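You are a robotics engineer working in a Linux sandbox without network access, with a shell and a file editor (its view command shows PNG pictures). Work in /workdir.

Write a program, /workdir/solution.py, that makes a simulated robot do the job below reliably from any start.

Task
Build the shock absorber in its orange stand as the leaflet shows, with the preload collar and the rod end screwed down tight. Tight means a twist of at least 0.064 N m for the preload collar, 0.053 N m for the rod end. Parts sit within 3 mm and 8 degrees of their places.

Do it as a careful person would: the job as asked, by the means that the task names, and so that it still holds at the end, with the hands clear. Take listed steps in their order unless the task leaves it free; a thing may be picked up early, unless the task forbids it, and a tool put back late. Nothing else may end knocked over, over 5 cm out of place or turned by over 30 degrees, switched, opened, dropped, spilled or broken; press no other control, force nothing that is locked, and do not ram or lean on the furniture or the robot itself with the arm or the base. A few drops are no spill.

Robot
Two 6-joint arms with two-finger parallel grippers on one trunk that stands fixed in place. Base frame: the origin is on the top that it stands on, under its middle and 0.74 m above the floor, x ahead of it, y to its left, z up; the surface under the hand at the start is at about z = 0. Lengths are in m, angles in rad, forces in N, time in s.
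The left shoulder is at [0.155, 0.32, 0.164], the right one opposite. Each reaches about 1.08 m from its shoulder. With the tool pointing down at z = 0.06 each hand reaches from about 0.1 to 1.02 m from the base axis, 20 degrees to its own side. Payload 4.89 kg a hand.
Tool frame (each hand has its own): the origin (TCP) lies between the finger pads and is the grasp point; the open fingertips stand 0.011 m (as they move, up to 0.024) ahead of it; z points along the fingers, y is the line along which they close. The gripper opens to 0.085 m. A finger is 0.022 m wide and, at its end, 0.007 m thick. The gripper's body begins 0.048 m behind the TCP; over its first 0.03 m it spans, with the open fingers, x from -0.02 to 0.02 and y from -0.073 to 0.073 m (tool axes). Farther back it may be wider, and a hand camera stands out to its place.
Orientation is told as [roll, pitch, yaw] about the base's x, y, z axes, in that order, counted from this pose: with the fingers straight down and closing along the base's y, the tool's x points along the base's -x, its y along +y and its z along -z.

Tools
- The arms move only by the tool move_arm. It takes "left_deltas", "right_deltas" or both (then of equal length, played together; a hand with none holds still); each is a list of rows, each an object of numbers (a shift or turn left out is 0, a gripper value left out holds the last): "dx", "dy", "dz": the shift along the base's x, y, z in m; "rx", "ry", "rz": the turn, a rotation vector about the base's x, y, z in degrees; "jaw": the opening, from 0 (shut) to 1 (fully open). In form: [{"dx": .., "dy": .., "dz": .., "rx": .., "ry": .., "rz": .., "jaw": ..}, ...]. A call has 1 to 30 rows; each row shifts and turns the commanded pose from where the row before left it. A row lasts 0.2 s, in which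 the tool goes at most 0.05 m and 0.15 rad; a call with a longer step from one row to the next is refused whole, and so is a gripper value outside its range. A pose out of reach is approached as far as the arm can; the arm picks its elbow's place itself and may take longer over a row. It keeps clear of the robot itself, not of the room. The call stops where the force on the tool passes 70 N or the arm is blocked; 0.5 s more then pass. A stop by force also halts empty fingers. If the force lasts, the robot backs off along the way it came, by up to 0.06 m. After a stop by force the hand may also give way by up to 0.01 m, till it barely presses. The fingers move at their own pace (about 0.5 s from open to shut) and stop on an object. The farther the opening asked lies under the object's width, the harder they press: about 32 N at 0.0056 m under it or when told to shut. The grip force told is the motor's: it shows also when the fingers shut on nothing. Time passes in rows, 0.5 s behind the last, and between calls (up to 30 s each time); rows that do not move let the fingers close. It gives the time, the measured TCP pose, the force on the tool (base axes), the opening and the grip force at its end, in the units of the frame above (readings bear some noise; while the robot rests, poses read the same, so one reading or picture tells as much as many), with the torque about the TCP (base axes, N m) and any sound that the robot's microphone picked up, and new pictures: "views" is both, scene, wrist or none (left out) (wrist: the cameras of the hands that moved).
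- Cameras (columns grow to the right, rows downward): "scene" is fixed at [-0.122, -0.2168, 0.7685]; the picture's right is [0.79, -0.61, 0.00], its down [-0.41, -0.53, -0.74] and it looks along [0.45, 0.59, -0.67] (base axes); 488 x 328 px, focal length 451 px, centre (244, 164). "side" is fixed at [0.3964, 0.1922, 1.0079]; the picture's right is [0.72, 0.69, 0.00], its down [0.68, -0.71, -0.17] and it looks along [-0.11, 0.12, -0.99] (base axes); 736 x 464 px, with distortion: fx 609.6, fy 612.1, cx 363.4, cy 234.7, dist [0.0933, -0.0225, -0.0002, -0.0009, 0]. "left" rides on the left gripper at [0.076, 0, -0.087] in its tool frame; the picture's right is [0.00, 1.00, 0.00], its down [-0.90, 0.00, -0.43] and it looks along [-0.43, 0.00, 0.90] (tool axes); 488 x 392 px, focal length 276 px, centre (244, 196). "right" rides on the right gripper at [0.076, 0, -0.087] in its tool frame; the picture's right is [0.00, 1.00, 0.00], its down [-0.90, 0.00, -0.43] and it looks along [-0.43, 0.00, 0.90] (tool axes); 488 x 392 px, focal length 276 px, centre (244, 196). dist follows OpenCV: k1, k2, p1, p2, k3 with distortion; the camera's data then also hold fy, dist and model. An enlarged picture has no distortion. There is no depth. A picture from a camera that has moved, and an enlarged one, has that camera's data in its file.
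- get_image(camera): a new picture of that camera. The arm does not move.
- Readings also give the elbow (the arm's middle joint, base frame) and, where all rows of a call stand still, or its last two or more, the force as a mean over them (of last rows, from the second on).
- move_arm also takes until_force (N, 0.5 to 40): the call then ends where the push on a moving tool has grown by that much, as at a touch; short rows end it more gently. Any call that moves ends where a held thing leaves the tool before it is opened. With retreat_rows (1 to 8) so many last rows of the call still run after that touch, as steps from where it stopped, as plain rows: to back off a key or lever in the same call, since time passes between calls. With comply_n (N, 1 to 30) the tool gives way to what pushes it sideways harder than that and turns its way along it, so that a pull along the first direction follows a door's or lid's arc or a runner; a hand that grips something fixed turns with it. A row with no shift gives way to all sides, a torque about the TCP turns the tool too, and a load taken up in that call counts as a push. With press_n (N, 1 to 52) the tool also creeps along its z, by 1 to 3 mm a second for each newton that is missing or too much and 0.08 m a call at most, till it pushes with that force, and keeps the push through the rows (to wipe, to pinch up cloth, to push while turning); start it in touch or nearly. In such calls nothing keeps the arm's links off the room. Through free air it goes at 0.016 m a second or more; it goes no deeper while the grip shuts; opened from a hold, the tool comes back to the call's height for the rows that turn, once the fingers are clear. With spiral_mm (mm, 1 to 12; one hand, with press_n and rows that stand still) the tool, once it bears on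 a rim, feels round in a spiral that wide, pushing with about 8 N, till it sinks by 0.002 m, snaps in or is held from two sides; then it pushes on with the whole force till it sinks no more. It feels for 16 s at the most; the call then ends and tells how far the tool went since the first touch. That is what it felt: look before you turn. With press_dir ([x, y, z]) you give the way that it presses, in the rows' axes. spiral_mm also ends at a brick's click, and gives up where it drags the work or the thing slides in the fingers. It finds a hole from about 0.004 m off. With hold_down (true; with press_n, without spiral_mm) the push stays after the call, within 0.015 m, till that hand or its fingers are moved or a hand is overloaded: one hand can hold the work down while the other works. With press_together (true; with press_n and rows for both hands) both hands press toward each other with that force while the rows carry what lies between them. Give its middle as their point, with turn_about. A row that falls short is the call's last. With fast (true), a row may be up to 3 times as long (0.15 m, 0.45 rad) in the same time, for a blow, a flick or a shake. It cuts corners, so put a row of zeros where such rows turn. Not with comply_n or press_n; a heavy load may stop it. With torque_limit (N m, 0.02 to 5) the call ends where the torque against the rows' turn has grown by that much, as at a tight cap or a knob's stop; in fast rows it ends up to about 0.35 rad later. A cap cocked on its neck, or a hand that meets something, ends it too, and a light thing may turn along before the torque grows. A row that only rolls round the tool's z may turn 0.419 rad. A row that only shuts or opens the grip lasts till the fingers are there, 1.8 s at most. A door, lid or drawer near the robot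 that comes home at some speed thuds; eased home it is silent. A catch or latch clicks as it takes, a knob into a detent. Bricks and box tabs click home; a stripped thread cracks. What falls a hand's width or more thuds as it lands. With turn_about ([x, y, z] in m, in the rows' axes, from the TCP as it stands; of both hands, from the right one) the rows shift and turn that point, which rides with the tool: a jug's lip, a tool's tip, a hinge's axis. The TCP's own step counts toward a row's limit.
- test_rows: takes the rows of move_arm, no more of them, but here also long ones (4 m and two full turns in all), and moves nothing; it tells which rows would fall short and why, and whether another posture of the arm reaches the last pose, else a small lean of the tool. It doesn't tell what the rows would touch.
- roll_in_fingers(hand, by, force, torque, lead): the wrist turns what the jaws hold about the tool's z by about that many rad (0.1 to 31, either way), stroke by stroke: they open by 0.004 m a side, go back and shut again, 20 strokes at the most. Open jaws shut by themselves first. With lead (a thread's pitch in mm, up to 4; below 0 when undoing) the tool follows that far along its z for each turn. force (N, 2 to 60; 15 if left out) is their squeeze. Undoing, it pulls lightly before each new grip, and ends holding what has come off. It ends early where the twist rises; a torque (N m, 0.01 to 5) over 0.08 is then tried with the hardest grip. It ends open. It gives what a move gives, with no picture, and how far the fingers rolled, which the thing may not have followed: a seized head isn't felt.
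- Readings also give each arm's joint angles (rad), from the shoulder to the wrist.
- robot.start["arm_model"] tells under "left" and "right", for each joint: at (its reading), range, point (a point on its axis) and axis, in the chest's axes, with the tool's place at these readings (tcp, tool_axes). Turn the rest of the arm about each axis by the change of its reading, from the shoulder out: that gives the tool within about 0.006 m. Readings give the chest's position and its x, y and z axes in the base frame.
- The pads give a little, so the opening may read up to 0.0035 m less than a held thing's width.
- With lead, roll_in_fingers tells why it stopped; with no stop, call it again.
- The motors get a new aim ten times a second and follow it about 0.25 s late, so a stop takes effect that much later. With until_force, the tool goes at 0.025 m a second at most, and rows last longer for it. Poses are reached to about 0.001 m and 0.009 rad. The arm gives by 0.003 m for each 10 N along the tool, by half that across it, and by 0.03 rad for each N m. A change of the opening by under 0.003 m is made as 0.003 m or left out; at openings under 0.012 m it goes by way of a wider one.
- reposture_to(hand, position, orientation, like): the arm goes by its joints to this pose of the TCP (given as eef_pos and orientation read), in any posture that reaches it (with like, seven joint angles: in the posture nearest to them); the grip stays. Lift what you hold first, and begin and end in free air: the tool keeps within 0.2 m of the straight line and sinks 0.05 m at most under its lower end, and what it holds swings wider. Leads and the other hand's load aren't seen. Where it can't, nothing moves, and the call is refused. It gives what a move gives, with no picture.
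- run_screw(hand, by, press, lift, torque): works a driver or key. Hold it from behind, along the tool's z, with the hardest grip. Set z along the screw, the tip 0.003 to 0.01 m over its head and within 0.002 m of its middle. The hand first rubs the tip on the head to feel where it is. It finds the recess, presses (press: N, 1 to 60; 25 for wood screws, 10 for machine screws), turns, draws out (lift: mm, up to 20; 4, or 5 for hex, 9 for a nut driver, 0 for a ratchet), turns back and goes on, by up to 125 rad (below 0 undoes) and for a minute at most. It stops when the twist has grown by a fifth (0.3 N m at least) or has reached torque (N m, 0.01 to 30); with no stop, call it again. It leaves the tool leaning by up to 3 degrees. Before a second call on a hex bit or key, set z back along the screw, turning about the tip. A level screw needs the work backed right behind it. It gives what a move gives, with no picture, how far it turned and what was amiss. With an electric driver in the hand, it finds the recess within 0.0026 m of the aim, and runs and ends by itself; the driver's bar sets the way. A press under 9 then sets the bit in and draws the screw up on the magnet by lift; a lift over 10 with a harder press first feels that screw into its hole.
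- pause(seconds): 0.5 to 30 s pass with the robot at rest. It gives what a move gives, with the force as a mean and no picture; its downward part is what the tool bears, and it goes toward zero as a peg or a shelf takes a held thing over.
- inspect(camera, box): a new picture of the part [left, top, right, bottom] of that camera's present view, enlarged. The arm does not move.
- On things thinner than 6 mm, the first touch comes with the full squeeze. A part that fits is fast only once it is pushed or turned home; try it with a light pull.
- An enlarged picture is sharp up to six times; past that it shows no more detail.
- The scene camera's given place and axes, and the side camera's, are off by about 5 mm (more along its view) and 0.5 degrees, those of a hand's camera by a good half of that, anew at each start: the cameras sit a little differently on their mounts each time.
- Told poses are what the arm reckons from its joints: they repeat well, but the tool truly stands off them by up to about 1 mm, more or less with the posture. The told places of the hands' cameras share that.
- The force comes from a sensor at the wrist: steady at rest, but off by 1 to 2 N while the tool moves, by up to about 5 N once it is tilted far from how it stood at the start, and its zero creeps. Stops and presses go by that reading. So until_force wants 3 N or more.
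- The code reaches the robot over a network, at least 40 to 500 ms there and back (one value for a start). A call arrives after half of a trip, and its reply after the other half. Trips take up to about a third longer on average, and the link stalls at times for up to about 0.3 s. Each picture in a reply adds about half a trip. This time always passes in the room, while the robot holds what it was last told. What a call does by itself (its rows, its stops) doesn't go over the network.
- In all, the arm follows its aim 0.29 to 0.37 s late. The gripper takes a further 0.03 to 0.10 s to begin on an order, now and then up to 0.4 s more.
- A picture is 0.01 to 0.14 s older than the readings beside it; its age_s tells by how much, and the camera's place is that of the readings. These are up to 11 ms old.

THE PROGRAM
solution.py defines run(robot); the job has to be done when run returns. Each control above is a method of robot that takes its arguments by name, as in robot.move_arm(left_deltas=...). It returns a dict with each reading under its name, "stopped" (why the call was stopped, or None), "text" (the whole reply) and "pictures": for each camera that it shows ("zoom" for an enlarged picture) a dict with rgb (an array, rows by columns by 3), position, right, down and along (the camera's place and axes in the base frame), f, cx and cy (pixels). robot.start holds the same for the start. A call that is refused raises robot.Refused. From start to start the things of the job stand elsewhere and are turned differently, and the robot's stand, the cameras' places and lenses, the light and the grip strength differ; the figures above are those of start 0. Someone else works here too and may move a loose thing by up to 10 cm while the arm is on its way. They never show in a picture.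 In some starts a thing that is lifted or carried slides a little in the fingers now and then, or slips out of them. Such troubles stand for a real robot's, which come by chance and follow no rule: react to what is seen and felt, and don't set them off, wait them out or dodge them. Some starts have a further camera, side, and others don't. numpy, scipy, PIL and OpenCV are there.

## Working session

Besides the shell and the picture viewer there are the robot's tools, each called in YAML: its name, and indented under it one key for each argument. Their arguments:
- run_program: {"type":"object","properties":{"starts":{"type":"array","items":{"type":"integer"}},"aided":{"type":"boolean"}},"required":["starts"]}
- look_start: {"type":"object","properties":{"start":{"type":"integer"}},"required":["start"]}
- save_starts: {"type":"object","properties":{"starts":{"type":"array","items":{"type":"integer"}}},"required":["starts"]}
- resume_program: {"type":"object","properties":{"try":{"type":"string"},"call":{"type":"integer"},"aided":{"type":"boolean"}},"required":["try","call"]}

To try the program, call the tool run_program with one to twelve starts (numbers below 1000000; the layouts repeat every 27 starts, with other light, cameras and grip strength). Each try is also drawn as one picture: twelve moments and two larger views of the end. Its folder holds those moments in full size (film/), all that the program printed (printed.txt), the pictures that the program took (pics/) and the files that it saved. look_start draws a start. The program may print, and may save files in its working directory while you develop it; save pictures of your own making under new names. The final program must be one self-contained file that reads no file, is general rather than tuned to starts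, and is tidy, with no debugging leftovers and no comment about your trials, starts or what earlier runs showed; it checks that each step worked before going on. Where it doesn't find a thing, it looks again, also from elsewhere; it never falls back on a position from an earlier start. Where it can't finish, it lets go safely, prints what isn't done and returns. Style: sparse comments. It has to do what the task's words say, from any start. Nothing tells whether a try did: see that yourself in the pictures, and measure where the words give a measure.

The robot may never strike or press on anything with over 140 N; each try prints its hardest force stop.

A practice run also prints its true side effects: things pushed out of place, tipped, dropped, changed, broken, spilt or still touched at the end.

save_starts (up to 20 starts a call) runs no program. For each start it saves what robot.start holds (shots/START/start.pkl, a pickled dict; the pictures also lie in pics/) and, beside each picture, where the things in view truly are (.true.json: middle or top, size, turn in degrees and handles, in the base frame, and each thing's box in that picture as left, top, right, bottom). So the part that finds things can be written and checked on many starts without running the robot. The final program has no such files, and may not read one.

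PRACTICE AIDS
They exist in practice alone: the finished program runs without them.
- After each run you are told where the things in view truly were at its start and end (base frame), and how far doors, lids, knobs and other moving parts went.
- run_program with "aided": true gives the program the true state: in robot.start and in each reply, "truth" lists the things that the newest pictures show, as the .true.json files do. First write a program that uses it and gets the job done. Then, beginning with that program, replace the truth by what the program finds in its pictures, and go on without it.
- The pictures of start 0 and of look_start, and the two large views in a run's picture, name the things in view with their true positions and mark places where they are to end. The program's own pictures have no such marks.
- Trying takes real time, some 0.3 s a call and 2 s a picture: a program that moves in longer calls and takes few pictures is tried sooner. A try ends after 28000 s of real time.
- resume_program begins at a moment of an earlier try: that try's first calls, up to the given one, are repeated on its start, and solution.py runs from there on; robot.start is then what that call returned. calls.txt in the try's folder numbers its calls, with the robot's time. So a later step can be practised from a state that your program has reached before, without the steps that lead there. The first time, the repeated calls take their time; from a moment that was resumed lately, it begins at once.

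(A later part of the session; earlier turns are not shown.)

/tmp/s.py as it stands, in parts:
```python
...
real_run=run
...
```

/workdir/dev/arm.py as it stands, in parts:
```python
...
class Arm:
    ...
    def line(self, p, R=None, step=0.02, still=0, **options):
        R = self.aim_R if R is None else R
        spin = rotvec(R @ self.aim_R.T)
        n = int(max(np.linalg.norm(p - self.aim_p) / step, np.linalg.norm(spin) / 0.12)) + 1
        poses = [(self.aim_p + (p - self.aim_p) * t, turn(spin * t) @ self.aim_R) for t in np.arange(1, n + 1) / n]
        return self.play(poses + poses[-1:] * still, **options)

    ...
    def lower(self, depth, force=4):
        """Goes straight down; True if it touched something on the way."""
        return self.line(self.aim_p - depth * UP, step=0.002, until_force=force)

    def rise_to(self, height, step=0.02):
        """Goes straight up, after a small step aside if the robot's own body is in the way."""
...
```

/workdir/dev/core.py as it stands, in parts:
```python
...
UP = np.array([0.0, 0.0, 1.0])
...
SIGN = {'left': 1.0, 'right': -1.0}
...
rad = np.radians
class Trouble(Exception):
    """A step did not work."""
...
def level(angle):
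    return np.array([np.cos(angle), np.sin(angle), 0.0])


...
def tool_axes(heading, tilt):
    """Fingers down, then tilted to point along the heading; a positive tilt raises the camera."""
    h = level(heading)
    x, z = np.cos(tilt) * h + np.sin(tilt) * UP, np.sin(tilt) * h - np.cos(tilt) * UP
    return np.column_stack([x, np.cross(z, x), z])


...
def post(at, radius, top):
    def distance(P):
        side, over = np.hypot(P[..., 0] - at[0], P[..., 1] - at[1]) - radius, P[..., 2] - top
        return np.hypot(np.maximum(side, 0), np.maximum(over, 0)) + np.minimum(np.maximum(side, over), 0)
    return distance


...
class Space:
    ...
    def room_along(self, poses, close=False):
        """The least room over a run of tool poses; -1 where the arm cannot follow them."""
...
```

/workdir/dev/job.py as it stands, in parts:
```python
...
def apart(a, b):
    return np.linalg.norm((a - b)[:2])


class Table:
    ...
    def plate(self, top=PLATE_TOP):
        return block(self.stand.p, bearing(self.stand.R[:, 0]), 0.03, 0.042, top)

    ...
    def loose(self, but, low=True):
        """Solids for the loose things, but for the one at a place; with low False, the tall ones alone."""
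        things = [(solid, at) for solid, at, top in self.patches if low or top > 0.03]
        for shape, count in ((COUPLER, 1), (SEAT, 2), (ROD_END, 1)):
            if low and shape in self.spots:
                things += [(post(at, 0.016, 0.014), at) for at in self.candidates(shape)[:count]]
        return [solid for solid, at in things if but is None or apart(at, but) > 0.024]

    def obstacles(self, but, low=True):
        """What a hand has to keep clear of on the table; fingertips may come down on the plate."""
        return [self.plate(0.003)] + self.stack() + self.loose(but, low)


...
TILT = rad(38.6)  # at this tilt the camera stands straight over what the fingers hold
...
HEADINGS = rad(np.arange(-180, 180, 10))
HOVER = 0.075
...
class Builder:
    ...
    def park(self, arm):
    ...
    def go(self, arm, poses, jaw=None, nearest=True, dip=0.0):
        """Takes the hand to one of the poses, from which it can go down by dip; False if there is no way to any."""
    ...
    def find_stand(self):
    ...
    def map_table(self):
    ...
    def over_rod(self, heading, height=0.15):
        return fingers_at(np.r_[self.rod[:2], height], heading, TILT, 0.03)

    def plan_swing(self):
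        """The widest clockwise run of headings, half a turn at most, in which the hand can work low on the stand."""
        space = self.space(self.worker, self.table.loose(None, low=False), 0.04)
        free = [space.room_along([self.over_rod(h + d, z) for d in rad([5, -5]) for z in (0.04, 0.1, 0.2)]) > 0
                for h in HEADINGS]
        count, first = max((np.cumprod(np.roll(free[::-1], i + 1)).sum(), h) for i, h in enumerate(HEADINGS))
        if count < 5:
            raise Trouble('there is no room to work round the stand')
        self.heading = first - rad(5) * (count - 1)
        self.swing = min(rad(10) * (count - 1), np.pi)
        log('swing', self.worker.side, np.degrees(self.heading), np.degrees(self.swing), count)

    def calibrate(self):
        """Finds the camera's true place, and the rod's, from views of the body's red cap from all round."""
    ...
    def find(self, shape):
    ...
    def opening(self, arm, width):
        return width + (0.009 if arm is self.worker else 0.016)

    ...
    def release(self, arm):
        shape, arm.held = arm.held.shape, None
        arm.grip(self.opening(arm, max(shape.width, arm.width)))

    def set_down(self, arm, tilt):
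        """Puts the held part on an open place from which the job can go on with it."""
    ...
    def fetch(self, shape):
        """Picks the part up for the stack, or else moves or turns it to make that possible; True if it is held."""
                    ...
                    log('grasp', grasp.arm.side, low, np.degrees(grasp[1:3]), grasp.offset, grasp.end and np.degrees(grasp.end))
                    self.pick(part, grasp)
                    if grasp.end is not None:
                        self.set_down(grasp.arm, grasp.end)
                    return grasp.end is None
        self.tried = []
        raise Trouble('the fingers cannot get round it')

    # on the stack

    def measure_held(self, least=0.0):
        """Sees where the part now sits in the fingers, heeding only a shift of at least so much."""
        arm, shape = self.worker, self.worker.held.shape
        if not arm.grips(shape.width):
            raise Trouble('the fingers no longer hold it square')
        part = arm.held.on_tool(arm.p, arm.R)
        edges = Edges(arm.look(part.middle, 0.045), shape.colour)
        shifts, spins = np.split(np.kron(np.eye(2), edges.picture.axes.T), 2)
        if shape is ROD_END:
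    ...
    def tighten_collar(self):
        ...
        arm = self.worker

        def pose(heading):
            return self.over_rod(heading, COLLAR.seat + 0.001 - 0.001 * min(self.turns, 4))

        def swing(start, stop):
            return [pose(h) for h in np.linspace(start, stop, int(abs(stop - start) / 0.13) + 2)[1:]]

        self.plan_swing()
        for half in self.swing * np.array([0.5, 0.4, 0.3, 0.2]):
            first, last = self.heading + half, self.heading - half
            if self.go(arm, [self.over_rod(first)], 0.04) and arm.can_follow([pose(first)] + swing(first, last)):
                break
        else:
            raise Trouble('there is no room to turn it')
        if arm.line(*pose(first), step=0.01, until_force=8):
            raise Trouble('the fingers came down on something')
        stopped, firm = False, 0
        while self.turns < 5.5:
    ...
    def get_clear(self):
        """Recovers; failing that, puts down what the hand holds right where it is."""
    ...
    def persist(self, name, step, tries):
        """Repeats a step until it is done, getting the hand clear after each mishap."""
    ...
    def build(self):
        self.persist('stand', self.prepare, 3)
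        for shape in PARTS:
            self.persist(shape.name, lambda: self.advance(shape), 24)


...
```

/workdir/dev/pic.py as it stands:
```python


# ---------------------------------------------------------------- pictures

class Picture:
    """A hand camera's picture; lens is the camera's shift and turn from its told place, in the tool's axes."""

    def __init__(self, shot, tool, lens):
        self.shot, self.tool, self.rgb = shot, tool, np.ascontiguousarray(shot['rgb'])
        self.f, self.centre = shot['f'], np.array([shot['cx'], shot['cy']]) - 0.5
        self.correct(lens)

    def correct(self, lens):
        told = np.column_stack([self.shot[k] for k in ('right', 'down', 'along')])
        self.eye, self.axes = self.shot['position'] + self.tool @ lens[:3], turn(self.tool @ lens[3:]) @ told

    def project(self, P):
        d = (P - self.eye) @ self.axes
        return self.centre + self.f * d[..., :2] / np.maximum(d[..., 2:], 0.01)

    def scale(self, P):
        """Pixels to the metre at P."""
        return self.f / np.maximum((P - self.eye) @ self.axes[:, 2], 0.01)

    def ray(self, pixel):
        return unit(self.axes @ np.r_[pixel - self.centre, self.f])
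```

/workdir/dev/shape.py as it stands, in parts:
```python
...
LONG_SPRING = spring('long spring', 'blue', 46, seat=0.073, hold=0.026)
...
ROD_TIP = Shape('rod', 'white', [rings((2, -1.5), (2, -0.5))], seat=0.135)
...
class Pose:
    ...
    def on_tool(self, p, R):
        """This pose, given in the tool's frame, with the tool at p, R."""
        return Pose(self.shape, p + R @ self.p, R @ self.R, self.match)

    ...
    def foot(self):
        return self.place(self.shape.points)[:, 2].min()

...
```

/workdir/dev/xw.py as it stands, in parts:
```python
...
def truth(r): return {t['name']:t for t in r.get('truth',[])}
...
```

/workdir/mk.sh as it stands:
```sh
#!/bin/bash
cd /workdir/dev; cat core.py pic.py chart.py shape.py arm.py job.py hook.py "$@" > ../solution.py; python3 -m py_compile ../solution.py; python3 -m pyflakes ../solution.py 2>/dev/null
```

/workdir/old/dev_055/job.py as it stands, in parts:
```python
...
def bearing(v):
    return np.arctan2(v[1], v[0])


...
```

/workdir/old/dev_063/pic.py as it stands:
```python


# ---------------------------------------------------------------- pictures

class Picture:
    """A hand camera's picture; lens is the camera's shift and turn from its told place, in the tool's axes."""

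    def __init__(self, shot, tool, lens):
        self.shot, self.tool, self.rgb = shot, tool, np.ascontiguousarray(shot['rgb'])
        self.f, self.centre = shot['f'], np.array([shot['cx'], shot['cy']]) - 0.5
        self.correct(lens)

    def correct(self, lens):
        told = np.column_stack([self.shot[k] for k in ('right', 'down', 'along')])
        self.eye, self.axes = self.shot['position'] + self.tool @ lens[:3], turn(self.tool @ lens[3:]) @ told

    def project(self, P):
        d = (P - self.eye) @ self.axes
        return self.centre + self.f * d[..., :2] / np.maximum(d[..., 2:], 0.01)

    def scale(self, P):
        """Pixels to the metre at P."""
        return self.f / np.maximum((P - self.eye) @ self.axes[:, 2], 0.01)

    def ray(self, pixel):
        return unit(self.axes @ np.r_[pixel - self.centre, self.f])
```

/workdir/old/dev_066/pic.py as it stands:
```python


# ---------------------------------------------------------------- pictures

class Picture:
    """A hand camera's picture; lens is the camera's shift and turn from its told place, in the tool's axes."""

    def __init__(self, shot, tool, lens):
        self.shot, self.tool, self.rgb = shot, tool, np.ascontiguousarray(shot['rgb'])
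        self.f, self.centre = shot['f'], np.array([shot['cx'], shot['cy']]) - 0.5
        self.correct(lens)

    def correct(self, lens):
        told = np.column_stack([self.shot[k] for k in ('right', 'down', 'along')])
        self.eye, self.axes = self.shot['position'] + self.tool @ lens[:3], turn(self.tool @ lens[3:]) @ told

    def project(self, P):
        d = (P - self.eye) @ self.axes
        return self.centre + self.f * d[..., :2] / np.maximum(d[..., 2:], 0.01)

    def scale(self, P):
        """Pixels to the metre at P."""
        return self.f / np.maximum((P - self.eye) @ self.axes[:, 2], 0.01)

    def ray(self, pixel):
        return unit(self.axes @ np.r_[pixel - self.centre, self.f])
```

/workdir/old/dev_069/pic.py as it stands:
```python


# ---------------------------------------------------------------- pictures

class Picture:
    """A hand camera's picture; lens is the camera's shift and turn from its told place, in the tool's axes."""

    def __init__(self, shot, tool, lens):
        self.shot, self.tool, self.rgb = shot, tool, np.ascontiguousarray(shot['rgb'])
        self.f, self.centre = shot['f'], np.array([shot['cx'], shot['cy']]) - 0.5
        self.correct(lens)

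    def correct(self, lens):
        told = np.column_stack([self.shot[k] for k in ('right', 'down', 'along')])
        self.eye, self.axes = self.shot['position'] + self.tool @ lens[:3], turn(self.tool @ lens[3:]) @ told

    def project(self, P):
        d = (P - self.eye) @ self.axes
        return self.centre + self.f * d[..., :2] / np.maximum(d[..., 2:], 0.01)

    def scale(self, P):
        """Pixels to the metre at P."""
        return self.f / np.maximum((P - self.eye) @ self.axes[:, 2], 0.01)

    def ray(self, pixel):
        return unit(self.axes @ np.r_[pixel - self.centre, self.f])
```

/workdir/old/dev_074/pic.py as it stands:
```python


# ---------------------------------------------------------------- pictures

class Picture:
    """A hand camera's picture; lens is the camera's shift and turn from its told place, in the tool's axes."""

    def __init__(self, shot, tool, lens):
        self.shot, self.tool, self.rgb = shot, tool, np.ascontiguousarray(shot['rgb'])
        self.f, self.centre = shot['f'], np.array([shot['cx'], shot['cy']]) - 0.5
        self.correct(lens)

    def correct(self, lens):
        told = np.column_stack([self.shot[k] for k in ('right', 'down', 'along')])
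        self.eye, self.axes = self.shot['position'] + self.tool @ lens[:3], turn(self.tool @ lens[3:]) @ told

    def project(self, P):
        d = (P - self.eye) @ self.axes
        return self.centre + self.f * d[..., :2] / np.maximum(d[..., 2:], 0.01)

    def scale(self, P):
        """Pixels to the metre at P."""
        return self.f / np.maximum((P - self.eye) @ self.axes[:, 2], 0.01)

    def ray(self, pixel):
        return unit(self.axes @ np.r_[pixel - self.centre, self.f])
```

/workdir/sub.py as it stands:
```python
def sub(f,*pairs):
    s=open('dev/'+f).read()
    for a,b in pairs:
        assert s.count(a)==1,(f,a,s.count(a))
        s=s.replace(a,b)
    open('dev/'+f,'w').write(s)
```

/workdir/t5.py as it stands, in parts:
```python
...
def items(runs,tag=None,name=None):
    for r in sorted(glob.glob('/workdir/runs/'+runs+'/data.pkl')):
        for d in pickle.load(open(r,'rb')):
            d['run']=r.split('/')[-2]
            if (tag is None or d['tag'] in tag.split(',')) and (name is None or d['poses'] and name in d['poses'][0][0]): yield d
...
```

View /workdir/m.png

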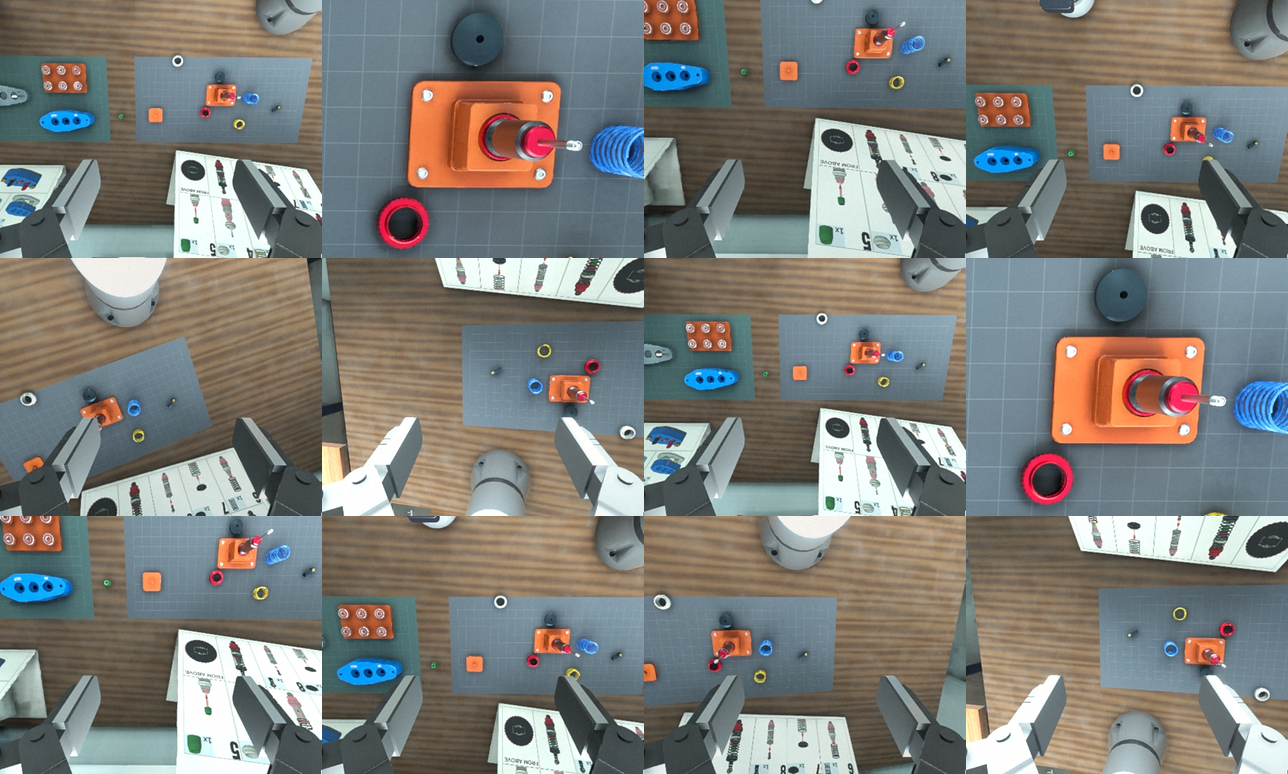

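```bash
cd /workdir && cat > dev/e33.py <<'E'
def experiment(robot):
    b=Builder(robot)
    for k in range(2):
        b.table.stand = b.find_stand()
        b.worker = b.arms['left' if b.table.stand.p[1] < 0 else 'right']
        b.rod = np.r_[b.table.stand.p[:2], ROD_TIP.seat]
        b.map_table()
        for name,sol in (('all',b.table.loose(None, low=False)),('bare',[])):
            space = b.space(b.worker, sol, 0.04)
            r=[space.room_along([b.over_rod(h + d, z) for d in rad([5, -5]) for z in (0.04, 0.1, 0.2)]) for h in HEADINGS]
            print(name,' '.join('%d'%(x*1000) if x>-1 else '.' for x in r))
        print([(at.round(3),top) for s,at,top in b.table.patches if top>.03])
    print([l for l in open('log.txt') if 'leaflet' in l], REC.truth.get('leaflet'))
E
./mk.sh e33.py; echo
```

```text
(no output)
```

run_program:
  starts: [181]
  aided: true

```text
start 181: the program ran to its end; ended at 57 s after 35 calls; force stops 0; side effects: none; picture: runs/075_start181/film.png
truly, at the start (base frame, m): short spring middle [0.385, 0.329, 0.009], turned 66.0 degrees; spring coupler middle [0.206, 0.142, 0.007], turned 5.0 degrees; bump stop middle [0.363, -0.022, 0.007], turned 153.0 degrees; long spring middle [0.308, 0.347, 0.023], turned -80.0 degrees; spring seat middle [0.247, 0.262, 0.006], turned 104.0 degrees; preload collar middle [0.351, 0.227, 0.006], turned -93.0 degrees; rod end middle [0.338, 0.436, 0.005], turned -149.0 degrees; peg stand middle [0.36, 0.08, 0.009], turned -90.0 degrees; shock body middle [0.3, 0.27, 0.075], turned -90.0 degrees; skate bearing middle [0.276, -0.138, 0.017], turned -90.0 degrees; gearbox cover middle [0.375, -0.178, 0.016], turned -87.0 degrees; skate bearing middle [0.234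, -0.138, 0.017], turned -90.0 degrees; skate bearing middle [0.276, -0.18, 0.017], turned -90.0 degrees; skate bearing middle [0.234, -0.18, 0.017], turned -90.0 degrees; bearing rack middle [0.255, -0.18, 0.009], turned -90.0 degrees; skate bearing middle [0.276, -0.222, 0.017], turned -90.0 degrees
truly, at the end (base frame, m): short spring middle [0.385, 0.329, 0.009], turned 66.0 degrees; spring coupler middle [0.206, 0.142, 0.007], turned 5.0 degrees; bump stop middle [0.363, -0.022, 0.007], turned 153.0 degrees; long spring middle [0.308, 0.347, 0.023], turned -80.0 degrees; spring seat middle [0.247, 0.262, 0.006], turned 104.0 degrees; preload collar middle [0.351, 0.227, 0.006], turned -93.0 degrees; rod end middle [0.338, 0.436, 0.005], turned -149.0 degrees; shock body middle [0.3, 0.27, 0.075], turned -90.0 degrees; leaflet middle [0.596, 0.338, 0.133], turned -98.0 degrees
all 2 1 . . . . . . . . . . . 3 -5 -5 -4 2 2 2 4 5 5 . . . 7 7 7 7 7 7 7 5 5 4
bare 7 7 . . . . . . . . . . . 3 -5 -5 -4 6 7 7 7 7 7 . . . 7 7 7 7 7 7 7 7 7 7
[(array([0.295, 0.336, 0.006]), 0.047)]
all -7 -5 . . . . . . . . . . . -8 -18 -18 -17 -6 -4 -4 -3 -1 1 . . . 7 6 2 -1 -3 -4 -4 -6 -8 -8
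bare 7 7 . . . . . . . . . . . -8 -18 -18 -17 -6 7 7 7 7 7 . . . 7 7 7 7 7 7 7 7 7 7
[(array([0.297, 0.333, 0.006]), 0.047)]
[' 19    29 leaflet (array([0.4703, 0.1503, 0.    ]), array([0.5331, 0.5711, 0.    ]))\n', ' 35    56 leaflet (array([0.4553, 0.1031, 0.    ]), array([0.5356, 0.583 , 0.    ]))\n'] {'name': 'leaflet', 'centre': [0.596, 0.338, 0.133], 'size': [0.42, 0.193, 0.265], 'yaw': -98.0, 'tilt': 0, 'foot_top_z': [0.0, 0.265], 'n': 35}
calls 35 t 56.2 cpu 7
```

```bash
cd /workdir && grep -n "plan_swing" dev/job.py && sed -n 236,247p dev/job.py && python3 - <<'E'
from sub import sub
sub('job.py',
('''    def plan_swing(self):
        """The widest clockwise run of headings, half a turn at most, in which the hand can work low on the stand."""
        space = self.space(self.worker, self.table.loose(None, low=False), 0.04)
''','''    def plan_swing(self, solids):
        """Finds the widest run of headings in which the hand can work low on the stand; False if it is too narrow."""
        space = self.space(self.worker, solids, 0.04)
'''),
('''        if count < 5:
            raise Trouble('there is no room to work round the stand')
        self.heading = first''','''        self.heading = first'''),
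('''np.degrees(self.swing), count)
''','''np.degrees(self.swing), count)
        return count >= 5
'''),
('''    # on the stack

''','''    def make_room(self):
        """Plans the swing round the stand; the long spring is moved off if it stands in the way."""
        if self.plan_swing(self.table.loose(None, low=False)):
            return
        middle = self.find(LONG_SPRING)[0].middle
        if self.plan_swing([post(middle, LONG_SPRING.width / 2, 2 * middle[2])]):
            return
        if self.fetch(LONG_SPRING):
            self.set_down(self.worker, TILT)
        self.plan_swing([])

    # on the stack

'''),
('''        self.plan_swing()
        for half in''','''        self.make_room()
        for half in'''),
('''        self.plan_swing()
        self.calibrate()
''','''        if not self.plan_swing([]):
            raise Trouble('there is no room to work round it')
        self.calibrate()
        self.make_room()
'''),
("self.persist('stand', self.prepare, 3)","self.persist('stand', self.prepare, 5)"))
E
cat > dev/e34.py <<'E'
def experiment(robot):
    """puts the long spring right next to the plate, then runs the job"""
    b=Builder(robot); b.persist('stand', b.prepare, 3)
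    def place():
        if not b.fetch(LONG_SPRING): return False
        arm,table=b.worker,b.table; space=b.space(arm, table.obstacles(arm.p), b.opening(arm, LONG_SPRING.width))
        want=b.heading+np.pi/2
        spots=[table.stand.p+r*level(a) for r in np.arange(.046,.07,.002) for a in HEADINGS]
        spots=[at for at in spots if 0.016<table.plate()(at)<0.02 and min(s(at) for s in table.loose(arm.p))>.02]
        for at in sorted(spots,key=lambda at: apart(at,table.stand.p)-.03*abs(np.cos(bearing(at-table.stand.p)-want))):
            for heading in HEADINGS:
                R=tool_axes(heading,TILT); part=arm.held.on_tool(np.zeros(3),R); p=at-part.middle; p[2]=-part.foot()
                if space.room_along([(p+z*UP,R) for z in (0,.03,HOVER)],close=True)>0 and b.go(arm,[(p+HOVER*UP,R)],dip=HOVER):
                    arm.line(p+.014*UP); arm.lower(.014); b.release(arm); arm.rise_to(arm.aim_p[2]+HOVER,.01)
                    print('placed',(at-table.stand.p).round(3)); b.get_clear(); b.park(arm); return True
        print('no place'); b.set_down(arm,TILT); return True
    b.persist('placing',place,5)
    r=robot.pause(seconds=.5); robot.start=dict(robot.start,**{k:v for k,v in r.items() if k!='pictures'})
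    real_run(robot)
    print([l[:60] for l in open('log.txt') if ' swing ' in l or 'set down' in l])
E
./mk.sh e34.py; echo
```

```text
236:    def plan_swing(self):
606:        self.plan_swing()
706:        self.plan_swing()
    def plan_swing(self):
        """The widest clockwise run of headings, half a turn at most, in which the hand can work low on the stand."""
        space = self.space(self.worker, self.table.loose(None, low=False), 0.04)
        free = [space.room_along([self.over_rod(h + d, z) for d in rad([5, -5]) for z in (0.04, 0.1, 0.2)]) > 0
                for h in HEADINGS]
        count, first = max((np.cumprod(np.roll(free[::-1], i + 1)).sum(), h) for i, h in enumerate(HEADINGS))
        if count < 5:
            raise Trouble('there is no room to work round the stand')
        self.heading = first - rad(5) * (count - 1)
        self.swing = min(rad(10) * (count - 1), np.pi)
        log('swing', self.worker.side, np.degrees(self.heading), np.degrees(self.swing), count)
```

run_program:
  starts: [181,160,164,177,171,166]
  aided: true

```text
start 181: the program ran to its end; ended at 320 s after 207 calls; force stops 0; side effects: none; picture: runs/076_start181/film.png
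truly, at the start (base frame, m): short spring middle [0.385, 0.329, 0.009], turned 66.0 degrees; spring coupler middle [0.206, 0.142, 0.007], turned 5.0 degrees; bump stop middle [0.363, -0.022, 0.007], turned 153.0 degrees; long spring middle [0.308, 0.347, 0.023], turned -80.0 degrees; spring seat middle [0.247, 0.262, 0.006], turned 104.0 degrees; preload collar middle [0.351, 0.227, 0.006], turned -93.0 degrees; rod end middle [0.338, 0.436, 0.005], turned -149.0 degrees; peg stand middle [0.36, 0.08, 0.009], turned -90.0 degrees; shock body middle [0.3, 0.27, 0.075], turned -90.0 degrees; skate bearing middle [0.276, -0.138, 0.017], turned -90.0 degrees; gearbox cover middle [0.375, -0.178, 0.016], turned -87.0 degrees; skate bearing middle [0.234, -0.138, 0.017], turned -90.0 degrees; skate bearing middle [0.276, -0.18, 0.017], turned -90.0 degrees; skate bearing middle [0.234, -0.18, 0.017], turned -90.0 degrees; bearing rack middle [0.255, -0.18, 0.009], turned -90.0 degrees; skate bearing middle [0.276, -0.222, 0.017], turned -90.0 degrees
truly, at the end (base frame, m): short spring middle [0.385, 0.329, 0.009], turned 66.0 degrees; spring coupler middle [0.206, 0.142, 0.007], turned 5.0 degrees; bump stop middle [0.363, -0.022, 0.007], turned 153.0 degrees; long spring middle [0.347, 0.287, 0.023], turned -90.0 degrees; spring seat middle [0.247, 0.262, 0.006], turned 104.0 degrees; preload collar middle [0.351, 0.227, 0.006], turned -93.0 degrees; rod end middle [0.338, 0.436, 0.005], turned -149.0 degrees
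placed [0.047 0.017 0.   ]
stand: the stand was not found
stand: the stand was not found
stand: the stand was not found
stand: the stand was not found
stand: the stand was not found
Not done, gave up on the stand. Still to fit: preload collar, short spring, spring coupler, bump stop, long spring, spring seat, rod end.
[' 19    29 swing right -225.0 110.0 12\n', ' 42    65 swing right -225.0 110.0 12\n']
calls 207 t 320.1 cpu 20

start 160: the program ran to its end; ended at 286 s after 201 calls; force stops 0; side effects: none; picture: runs/076_start160/film.png
truly, at the start (base frame, m): short spring middle [0.247, 0.095, 0.009], turned 138.0 degrees; spring coupler middle [0.345, 0.5, 0.007], turned 137.0 degrees; bump stop middle [0.378, 0.283, 0.007], turned -165.0 degrees; long spring middle [0.164, 0.303, 0.023], turned -164.0 degrees; spring seat middle [0.308, 0.091, 0.006], turned 70.0 degrees; preload collar middle [0.418, 0.469, 0.006], turned 68.0 degrees; rod end middle [0.423, 0.215, 0.005], turned 146.0 degrees; gearbox cover middle [0.325, -0.078, 0.016], turned -87.0 degrees; skate bearing middle [0.226, -0.038, 0.017], turned -90.0 degrees; peg stand middle [0.31, 0.18, 0.009], turned -90.0 degrees; skate bearing middle [0.226, -0.08, 0.017], turned -90.0 degrees; skate bearing middle [0.184, -0.038, 0.017], turned -90.0 degrees; skate bearing middle [0.226, -0.122, 0.017], turned -90.0 degrees; skate bearing middle [0.184, -0.08, 0.017], turned -90.0 degrees; bearing rack middle [0.205, -0.08, 0.009], turned -90.0 degrees; shock body middle [0.25, 0.37, 0.075], turned -90.0 degrees
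truly, at the end (base frame, m): short spring middle [0.247, 0.095, 0.009], turned 138.0 degrees; spring coupler middle [0.345, 0.5, 0.007], turned 137.0 degrees; bump stop middle [0.378, 0.283, 0.007], turned -165.0 degrees; long spring middle [0.296, 0.387, 0.023], turned -154.0 degrees; spring seat middle [0.308, 0.091, 0.006], turned 70.0 degrees; preload collar middle [0.418, 0.469, 0.006], turned 68.0 degrees; rod end middle [0.423, 0.215, 0.005], turned 146.0 degrees
placed [0.047 0.017 0.   ]
stand: the stand was not found
stand: the stand was not found
stand: the stand was not found
stand: the stand was not found
stand: the stand was not found
Not done, gave up on the stand. Still to fit: preload collar, short spring, spring coupler, bump stop, long spring, spring seat, rod end.
[' 17    21 swing right 130.0 80.0 9\n', ' 38    54 swing right 130.0 80.0 9\n']
calls 201 t 286.1 cpu 18

start 164: the program ran to its end; ended at 356 s after 197 calls; force stops 0; side effects: none; picture: runs/076_start164/film.png
truly, at the start (base frame, m): short spring middle [0.412, -0.295, 0.009], turned -180.0 degrees; spring coupler middle [0.21, -0.1, 0.007], turned 160.0 degrees; bump stop middle [0.243, -0.208, 0.007], turned 27.0 degrees; long spring middle [0.261, 0.084, 0.023], turned 160.0 degrees; spring seat middle [0.094, -0.065, 0.006], turned 105.0 degrees; preload collar middle [0.358, -0.157, 0.006], turned -23.0 degrees; rod end middle [0.306, -0.282, 0.005], turned -32.0 degrees; leaflet middle [0.595, -0.08, 0.133], turned -98.0 degrees; shock body middle [0.3, -0.13, 0.075], turned -90.0 degrees; leaflet middle [0.619, -0.82, 0.133], turned -90.0 degrees; gearbox cover middle [0.375, -0.578, 0.016], turned -87.0 degrees; peg stand middle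 [0.36, -0.32, 0.009], turned -90.0 degrees; skate bearing middle [0.276, -0.622, 0.017], turned -90.0 degrees; skate bearing middle [0.276, -0.58, 0.017], turned -90.0 degrees; skate bearing middle [0.276, -0.538, 0.017], turned -90.0 degrees; bearing rack middle [0.255, -0.58, 0.009], turned -90.0 degrees
truly, at the end (base frame, m): short spring middle [0.412, -0.295, 0.009], turned -180.0 degrees; spring coupler middle [0.21, -0.1, 0.007], turned 160.0 degrees; bump stop middle [0.243, -0.208, 0.007], turned 27.0 degrees; long spring middle [0.253, -0.146, 0.023], turned 20.0 degrees; spring seat middle [0.094, -0.065, 0.006], turned 105.0 degrees; preload collar middle [0.358, -0.157, 0.006], turned -23.0 degrees; rod end middle [0.306, -0.282, 0.005], turned -32.0 degrees
placed [-0.047 -0.017  0.   ]
stand: the stand was not found
stand: the stand was not found
stand: the stand was not found
stand: the stand was not found
stand: the stand was not found
Not done, gave up on the stand. Still to fit: preload collar, short spring, spring coupler, bump stop, long spring, spring seat, rod end.
[' 20    41 swing left -230.0 180.0 33\n', ' 43    84 swing left -230.0 180.0 33\n']
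calls 197 t 355.7 cpu 18

start 177: the program ran to its end; ended at 367 s after 205 calls; force stops 0; side effects: none; picture: runs/076_start177/film.png
truly, at the start (base frame, m): short spring middle [0.373, 0.183, 0.009], turned 115.0 degrees; spring coupler middle [0.203, 0.414, 0.007], turned 5.0 degrees; bump stop middle [0.165, 0.25, 0.007], turned 80.0 degrees; long spring middle [0.422, 0.457, 0.023], turned 160.0 degrees; spring seat middle [0.332, 0.262, 0.006], turned -39.0 degrees; preload collar middle [0.255, 0.476, 0.006], turned 28.0 degrees; rod end middle [0.278, 0.058, 0.005], turned 3.0 degrees; leaflet middle [0.561, 0.386, 0.133], turned -91.0 degrees; peg stand middle [0.31, 0.13, 0.009], turned -90.0 degrees; gearbox cover middle [0.325, -0.128, 0.016], turned -87.0 degrees; skate bearing middle [0.226, -0.088, 0.017], turned -90.0 degrees; skate bearing middle [0.226, -0.13, 0.017], turned -90.0 degrees; shock body middle [0.25, 0.32, 0.075], turned -90.0 degrees
truly, at the end (base frame, m): short spring middle [0.373, 0.183, 0.009], turned 115.0 degrees; spring coupler middle [0.203, 0.414, 0.007], turned 5.0 degrees; bump stop middle [0.165, 0.25, 0.007], turned 80.0 degrees; long spring middle [0.203, 0.303, 0.023], turned 89.0 degrees; spring seat middle [0.332, 0.262, 0.006], turned -39.0 degrees; preload collar middle [0.255, 0.476, 0.006], turned 28.0 degrees; rod end middle [0.278, 0.058, 0.005], turned 3.0 degrees
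placed [-0.047 -0.017  0.   ]
stand: the stand was not found
stand: the stand was not found
stand: the stand was not found
stand: the stand was not found
stand: the stand was not found
Not done, gave up on the stand. Still to fit: preload collar, short spring, spring coupler, bump stop, long spring, spring seat, rod end.
[' 18    25 swing right -225.0 90.0 10\n', ' 38    59 swing right -225.0 90.0 10\n']
calls 205 t 366.7 cpu 19

start 171: the program ran to its end; ended at 279 s after 216 calls; force stops 0; side effects: none; picture: runs/076_start171/film.png
truly, at the start (base frame, m): short spring middle [0.279, -0.045, 0.009], turned 43.0 degrees; spring coupler middle [0.241, 0.072, 0.007], turned 107.0 degrees; bump stop middle [0.27, 0.409, 0.007], turned 66.0 degrees; long spring middle [0.24, 0.327, 0.023], turned -89.0 degrees; spring seat middle [0.419, -0.001, 0.006], turned -136.0 degrees; preload collar middle [0.245, 0.142, 0.006], turned 125.0 degrees; rod end middle [0.146, 0.211, 0.005], turned -39.0 degrees; peg stand middle [0.31, 0.03, 0.009], turned -90.0 degrees; shock body middle [0.25, 0.22, 0.075], turned -90.0 degrees; gearbox cover middle [0.325, -0.228, 0.016], turned -87.0 degrees; skate bearing middle [0.226, -0.188, 0.017], turned -90.0 degrees
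truly, at the end (base frame, m): short spring middle [0.279, -0.045, 0.009], turned 43.0 degrees; spring coupler middle [0.241, 0.072, 0.007], turned 107.0 degrees; bump stop middle [0.27, 0.409, 0.007], turned 66.0 degrees; long spring middle [0.202, 0.211, 0.023], turned 121.0 degrees; spring seat middle [0.419, -0.001, 0.006], turned -136.0 degrees; preload collar middle [0.245, 0.142, 0.006], turned 125.0 degrees; rod end middle [0.146, 0.211, 0.005], turned -39.0 degrees
placed [-0.047 -0.008  0.   ]
stand: the stand was not found
stand: the stand was not found
stand: the stand was not found
stand: the stand was not found
stand: the stand was not found
Not done, gave up on the stand. Still to fit: preload collar, short spring, spring coupler, bump stop, long spring, spring seat, rod end.
[' 19    21 swing right 115.00000000000003 70.0 8\n', ' 42    50 swing right 115.00000000000003 70.0 8\n']
calls 216 t 278.8 cpu 20

start 166: the program ran to its end; ended at 470 s after 275 calls; force stops 0; side effects: none; picture: runs/076_start166/film.png
truly, at the start (base frame, m): short spring middle [0.288, -0.125, 0.009], turned 17.0 degrees; spring coupler middle [0.297, 0.099, 0.007], turned 158.0 degrees; bump stop middle [0.32, 0.027, 0.007], turned 12.0 degrees; long spring middle [0.454, -0.064, 0.023], turned 18.0 degrees; spring seat middle [0.494, -0.273, 0.006], turned 164.0 degrees; preload collar middle [0.23, -0.006, 0.006], turned 78.0 degrees; rod end middle [0.214, -0.117, 0.005], turned -66.0 degrees; leaflet middle [0.627, 0.112, 0.133], turned -90.0 degrees; gearbox cover middle [0.375, -0.478, 0.016], turned -87.0 degrees; leaflet middle [0.619, -0.72, 0.133], turned -90.0 degrees; skate bearing middle [0.276, -0.522, 0.017], turned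 -90.0 degrees; shock body middle [0.3, -0.03, 0.075], turned -90.0 degrees; bearing rack middle [0.255, -0.48, 0.009], turned -90.0 degrees
truly, at the end (base frame, m): short spring middle [0.287, -0.141, 0.009], turned 16.0 degrees; spring coupler middle [0.297, 0.099, 0.007], turned 158.0 degrees; bump stop middle [0.32, 0.027, 0.007], turned 12.0 degrees; long spring middle [0.254, -0.047, 0.023], turned -3.0 degrees; spring seat middle [0.494, -0.273, 0.006], turned 164.0 degrees; preload collar middle [0.23, -0.006, 0.006], turned 78.0 degrees; rod end middle [0.214, -0.117, 0.005], turned -66.0 degrees
placing: it slipped out of the fingers
placed [-0.047 -0.017  0.   ]
stand: the stand was not found
stand: the stand was not found
stand: the stand was not found
stand: the stand was not found
stand: the stand was not found
Not done, gave up on the stand. Still to fit: preload collar, short spring, spring coupler, bump stop, long spring, spring seat, rod end.
[' 20    35 swing left -230.0 180.0 33\n', ' 43    74 swing left -230.0 180.0 33\n', '111   191 set down [ 0.355  -0.1256  0.    ] [ 60. -42.] [ 0']
calls 275 t 469.5 cpu 31
```

```bash
cd /workdir && python3 - <<'E'
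from sub import sub
sub('e34.py',("""if k!='pictures'})
""","""if k!='pictures'})
    robot.start['pictures']={s:robot.get_image(camera=s)['pictures'][s] for s in SIGN}
"""))
E
./mk.sh e34.py; echo
```

```text
(no output)
```

run_program:
  starts: [181,160,164,177,171]
  aided: true

```text
start 181: the program ran to its end; ended at 1370 s after 788 calls; force stops 0; side effects: none; picture: runs/077_start181/film.png
truly, at the start (base frame, m): short spring middle [0.385, 0.329, 0.009], turned 66.0 degrees; spring coupler middle [0.206, 0.142, 0.007], turned 5.0 degrees; bump stop middle [0.363, -0.022, 0.007], turned 153.0 degrees; long spring middle [0.308, 0.347, 0.023], turned -80.0 degrees; spring seat middle [0.247, 0.262, 0.006], turned 104.0 degrees; preload collar middle [0.351, 0.227, 0.006], turned -93.0 degrees; rod end middle [0.338, 0.436, 0.005], turned -149.0 degrees; peg stand middle [0.36, 0.08, 0.009], turned -90.0 degrees; shock body middle [0.3, 0.27, 0.075], turned -90.0 degrees; skate bearing middle [0.276, -0.138, 0.017], turned -90.0 degrees; gearbox cover middle [0.375, -0.178, 0.016], turned -87.0 degrees; skate bearing middle [0.234, -0.138, 0.017], turned -90.0 degrees; skate bearing middle [0.276, -0.18, 0.017], turned -90.0 degrees; skate bearing middle [0.234, -0.18, 0.017], turned -90.0 degrees; bearing rack middle [0.255, -0.18, 0.009], turned -90.0 degrees; skate bearing middle [0.276, -0.222, 0.017], turned -90.0 degrees
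truly, at the end (base frame, m): short spring middle [0.3, 0.27, 0.058], turned 131.0 degrees; spring coupler middle [0.3, 0.27, 0.07], turned 69.0 degrees; bump stop middle [0.3, 0.27, 0.099], turned -101.0 degrees; long spring middle [0.3, 0.271, 0.096], turned 123.0 degrees; spring seat middle [0.3, 0.27, 0.121], turned 117.0 degrees; preload collar middle [0.3, 0.27, 0.046], turned 159.0 degrees; rod end middle [0.3, 0.27, 0.141], turned -90.0 degrees
stand: the shock body was not seen well
placed [0.049 0.009 0.   ]
stand: the shock body was not seen well
rod end: it would not go over the rod
The shock absorber is built.
[' 20    30 swing right -225.0 110.0 12\n', ' 56    86 swing right -225.0 110.0 12\n', ' 78   124 swing right -225.0 110.0 12\n', '123   196 swing right -225.0 110.0 12\n', '159   253 swing right -225.0 110.0 12\n', '181   289 swing right -185.00000000000003 29.999999999999996', '186   295 swing right 14.999999999999998 50.0 6\n', '216   356 swing right 175.0 -10.0 0\n', '221   361 swing right 14.999999999999998 50.0 6\n', '519   906 set down [0.2737 0.4171 0.    ] [160.   0.] [ 0.93', '680  1104 set down [0.3841 0.1986 0.    ] [20. 53.] [-0.9223']
calls 788 t 1369.8 cpu 52

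start 160: the program ran to its end; ended at 971 s after 533 calls; force stops 0; side effects: none; picture: runs/077_start160/film.png
truly, at the start (base frame, m): short spring middle [0.247, 0.095, 0.009], turned 138.0 degrees; spring coupler middle [0.345, 0.5, 0.007], turned 137.0 degrees; bump stop middle [0.378, 0.283, 0.007], turned -165.0 degrees; long spring middle [0.164, 0.303, 0.023], turned -164.0 degrees; spring seat middle [0.308, 0.091, 0.006], turned 70.0 degrees; preload collar middle [0.418, 0.469, 0.006], turned 68.0 degrees; rod end middle [0.423, 0.215, 0.005], turned 146.0 degrees; gearbox cover middle [0.325, -0.078, 0.016], turned -87.0 degrees; skate bearing middle [0.226, -0.038, 0.017], turned -90.0 degrees; peg stand middle [0.31, 0.18, 0.009], turned -90.0 degrees; skate bearing middle [0.226, -0.08, 0.017], turned -90.0 degrees; skate bearing middle [0.184, -0.038, 0.017], turned -90.0 degrees; skate bearing middle [0.226, -0.122, 0.017], turned -90.0 degrees; skate bearing middle [0.184, -0.08, 0.017], turned -90.0 degrees; bearing rack middle [0.205, -0.08, 0.009], turned -90.0 degrees; shock body middle [0.25, 0.37, 0.075], turned -90.0 degrees
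truly, at the end (base frame, m): short spring middle [0.25, 0.37, 0.058], turned 70.0 degrees; spring coupler middle [0.25, 0.37, 0.07], turned 159.0 degrees; bump stop middle [0.25, 0.37, 0.099], turned -23.0 degrees; long spring middle [0.25, 0.37, 0.096], turned -134.0 degrees; spring seat middle [0.25, 0.37, 0.121], turned -11.0 degrees; preload collar middle [0.25, 0.37, 0.046], turned 116.0 degrees; rod end middle [0.25, 0.37, 0.141], turned 91.0 degrees
placed [0.047 0.017 0.   ]
The shock absorber is built.
[' 17    21 swing right 130.0 80.0 9\n', ' 38    54 swing right 130.0 80.0 9\n', ' 82   121 swing right 130.0 80.0 9\n', '103   154 swing right 165.00000000000003 10.0 2\n', '116   168 swing right 165.00000000000003 10.0 2\n', '132   192 set down [0.3528 0.4074 0.    ] [160.   38.6] [ 0.', '137   200 swing right 130.0 80.0 9\n', '166   252 swing right 130.0 80.0 9\n', '429   725 set down [0.3644 0.2733 0.    ] [0. 0.] [-0.9962 -']
calls 533 t 970.9 cpu 37

start 164: the program ran to its end; ended at 1262 s after 596 calls; force stops 0; side effects: none; picture: runs/077_start164/film.png
truly, at the start (base frame, m): short spring middle [0.412, -0.295, 0.009], turned -180.0 degrees; spring coupler middle [0.21, -0.1, 0.007], turned 160.0 degrees; bump stop middle [0.243, -0.208, 0.007], turned 27.0 degrees; long spring middle [0.261, 0.084, 0.023], turned 160.0 degrees; spring seat middle [0.094, -0.065, 0.006], turned 105.0 degrees; preload collar middle [0.358, -0.157, 0.006], turned -23.0 degrees; rod end middle [0.306, -0.282, 0.005], turned -32.0 degrees; leaflet middle [0.595, -0.08, 0.133], turned -98.0 degrees; shock body middle [0.3, -0.13, 0.075], turned -90.0 degrees; leaflet middle [0.619, -0.82, 0.133], turned -90.0 degrees; gearbox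 cover middle [0.375, -0.578, 0.016], turned -87.0 degrees; peg stand middle [0.36, -0.32, 0.009], turned -90.0 degrees; skate bearing middle [0.276, -0.622, 0.017], turned -90.0 degrees; skate bearing middle [0.276, -0.58, 0.017], turned -90.0 degrees; skate bearing middle [0.276, -0.538, 0.017], turned -90.0 degrees; bearing rack middle [0.255, -0.58, 0.009], turned -90.0 degrees
truly, at the end (base frame, m): short spring middle [0.3, -0.13, 0.058], turned -170.0 degrees; spring coupler middle [0.301, -0.13, 0.07], turned 109.0 degrees; bump stop middle [0.3, -0.13, 0.099], turned 33.0 degrees; long spring middle [0.301, -0.13, 0.096], turned 6.0 degrees; spring seat middle [0.3, -0.13, 0.121], turned 22.0 degrees; preload collar middle [0.3, -0.13, 0.046], turned -166.0 degrees; rod end middle [0.3, -0.13, 0.141], turned -90.0 degrees
placed [-0.047 -0.017  0.   ]
spring coupler: it would not go over the rod
The shock absorber is built.
[' 20    41 swing left -230.0 180.0 33\n', ' 43    84 swing left -230.0 180.0 33\n', ' 90   174 swing left -230.0 180.0 33\n', '113   217 swing left 20.000000000000004 59.99999999999999 7\n', '144   282 swing left 20.000000000000004 59.99999999999999 7\n', '353   736 set down [ 0.2456 -0.0344  0.    ] [20.     39.018', '493   995 set down [ 0.2676 -0.3167  0.    ] [140.   0.] [-0']
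calls 596 t 1262.1 cpu 34

start 177: the program ran to its end; ended at 1149 s after 543 calls; force stops 0; side effects: none; picture: runs/077_start177/film.png
truly, at the start (base frame, m): short spring middle [0.373, 0.183, 0.009], turned 115.0 degrees; spring coupler middle [0.203, 0.414, 0.007], turned 5.0 degrees; bump stop middle [0.165, 0.25, 0.007], turned 80.0 degrees; long spring middle [0.422, 0.457, 0.023], turned 160.0 degrees; spring seat middle [0.332, 0.262, 0.006], turned -39.0 degrees; preload collar middle [0.255, 0.476, 0.006], turned 28.0 degrees; rod end middle [0.278, 0.058, 0.005], turned 3.0 degrees; leaflet middle [0.561, 0.386, 0.133], turned -91.0 degrees; peg stand middle [0.31, 0.13, 0.009], turned -90.0 degrees; gearbox cover middle [0.325, -0.128, 0.016], turned -87.0 degrees; skate bearing middle [0.226, -0.088, 0.017], turned -90.0 degrees; skate bearing middle [0.226, -0.13, 0.017], turned -90.0 degrees; shock body middle [0.25, 0.32, 0.075], turned -90.0 degrees
truly, at the end (base frame, m): short spring middle [0.25, 0.32, 0.058], turned 9.0 degrees; spring coupler middle [0.25, 0.32, 0.07], turned -42.0 degrees; bump stop middle [0.25, 0.32, 0.099], turned 55.0 degrees; long spring middle [0.249, 0.32, 0.096], turned -138.0 degrees; spring seat middle [0.25, 0.32, 0.121], turned -15.0 degrees; preload collar middle [0.25, 0.32, 0.046], turned 50.0 degrees; rod end middle [0.25, 0.32, 0.141], turned 91.0 degrees
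placed [-0.047 -0.017  0.   ]
spring seat: it slipped out of the fingers
The shock absorber is built.
[' 18    25 swing right -225.0 90.0 10\n', ' 38    59 swing right -225.0 90.0 10\n', ' 84   150 swing right -225.0 90.0 10\n', '104   184 swing right 24.999999999999996 10.0 2\n', '109   192 swing right 29.999999999999996 20.0 3\n', '128   235 set down [0.1402 0.3203 0.    ] [120.   38.6] [-0.', '133   244 swing right -225.0 90.0 10\n', '162   301 swing right 29.999999999999996 20.0 3\n', '167   307 swing right -225.0 90.0 10\n', '405   808 set down [0.3912 0.269  0.    ] [120. -38.] [ 0.5 ']
calls 543 t 1149.0 cpu 37

start 171: the program ran to its end; ended at 1068 s after 634 calls; force stops 0; side effects: none; picture: runs/077_start171/film.png
truly, at the start (base frame, m): short spring middle [0.279, -0.045, 0.009], turned 43.0 degrees; spring coupler middle [0.241, 0.072, 0.007], turned 107.0 degrees; bump stop middle [0.27, 0.409, 0.007], turned 66.0 degrees; long spring middle [0.24, 0.327, 0.023], turned -89.0 degrees; spring seat middle [0.419, -0.001, 0.006], turned -136.0 degrees; preload collar middle [0.245, 0.142, 0.006], turned 125.0 degrees; rod end middle [0.146, 0.211, 0.005], turned -39.0 degrees; peg stand middle [0.31, 0.03, 0.009], turned -90.0 degrees; shock body middle [0.25, 0.22, 0.075], turned -90.0 degrees; gearbox cover middle [0.325, -0.228, 0.016], turned -87.0 degrees; skate bearing middle [0.226, -0.188, 0.017], turned -90.0 degrees
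truly, at the end (base frame, m): short spring middle [0.25, 0.22, 0.058], turned 49.0 degrees; spring coupler middle [0.25, 0.219, 0.07], turned 73.0 degrees; bump stop middle [0.25, 0.22, 0.099], turned -4.0 degrees; long spring middle [0.25, 0.219, 0.096], turned 127.0 degrees; spring seat middle [0.25, 0.22, 0.121], turned -92.0 degrees; preload collar middle [0.25, 0.22, 0.046], turned -18.0 degrees; rod end middle [0.25, 0.22, 0.141], turned 90.0 degrees
placed [-0.047 -0.008  0.   ]
The shock absorber is built.
[' 19    21 swing right 115.00000000000003 70.0 8\n', ' 42    50 swing right 115.00000000000003 70.0 8\n', ' 87   119 swing right 115.00000000000003 70.0 8\n', '110   148 swing right 9.999999999999998 40.0 5\n', '140   198 swing right 9.999999999999998 40.0 5\n', '411   647 set down [0.2168 0.406  0.    ] [40.  0.] [0.0005 ', '530   827 set down [0.0998 0.2189 0.    ] [-180.    0.] [-0.']
calls 634 t 1068.3 cpu 33
```

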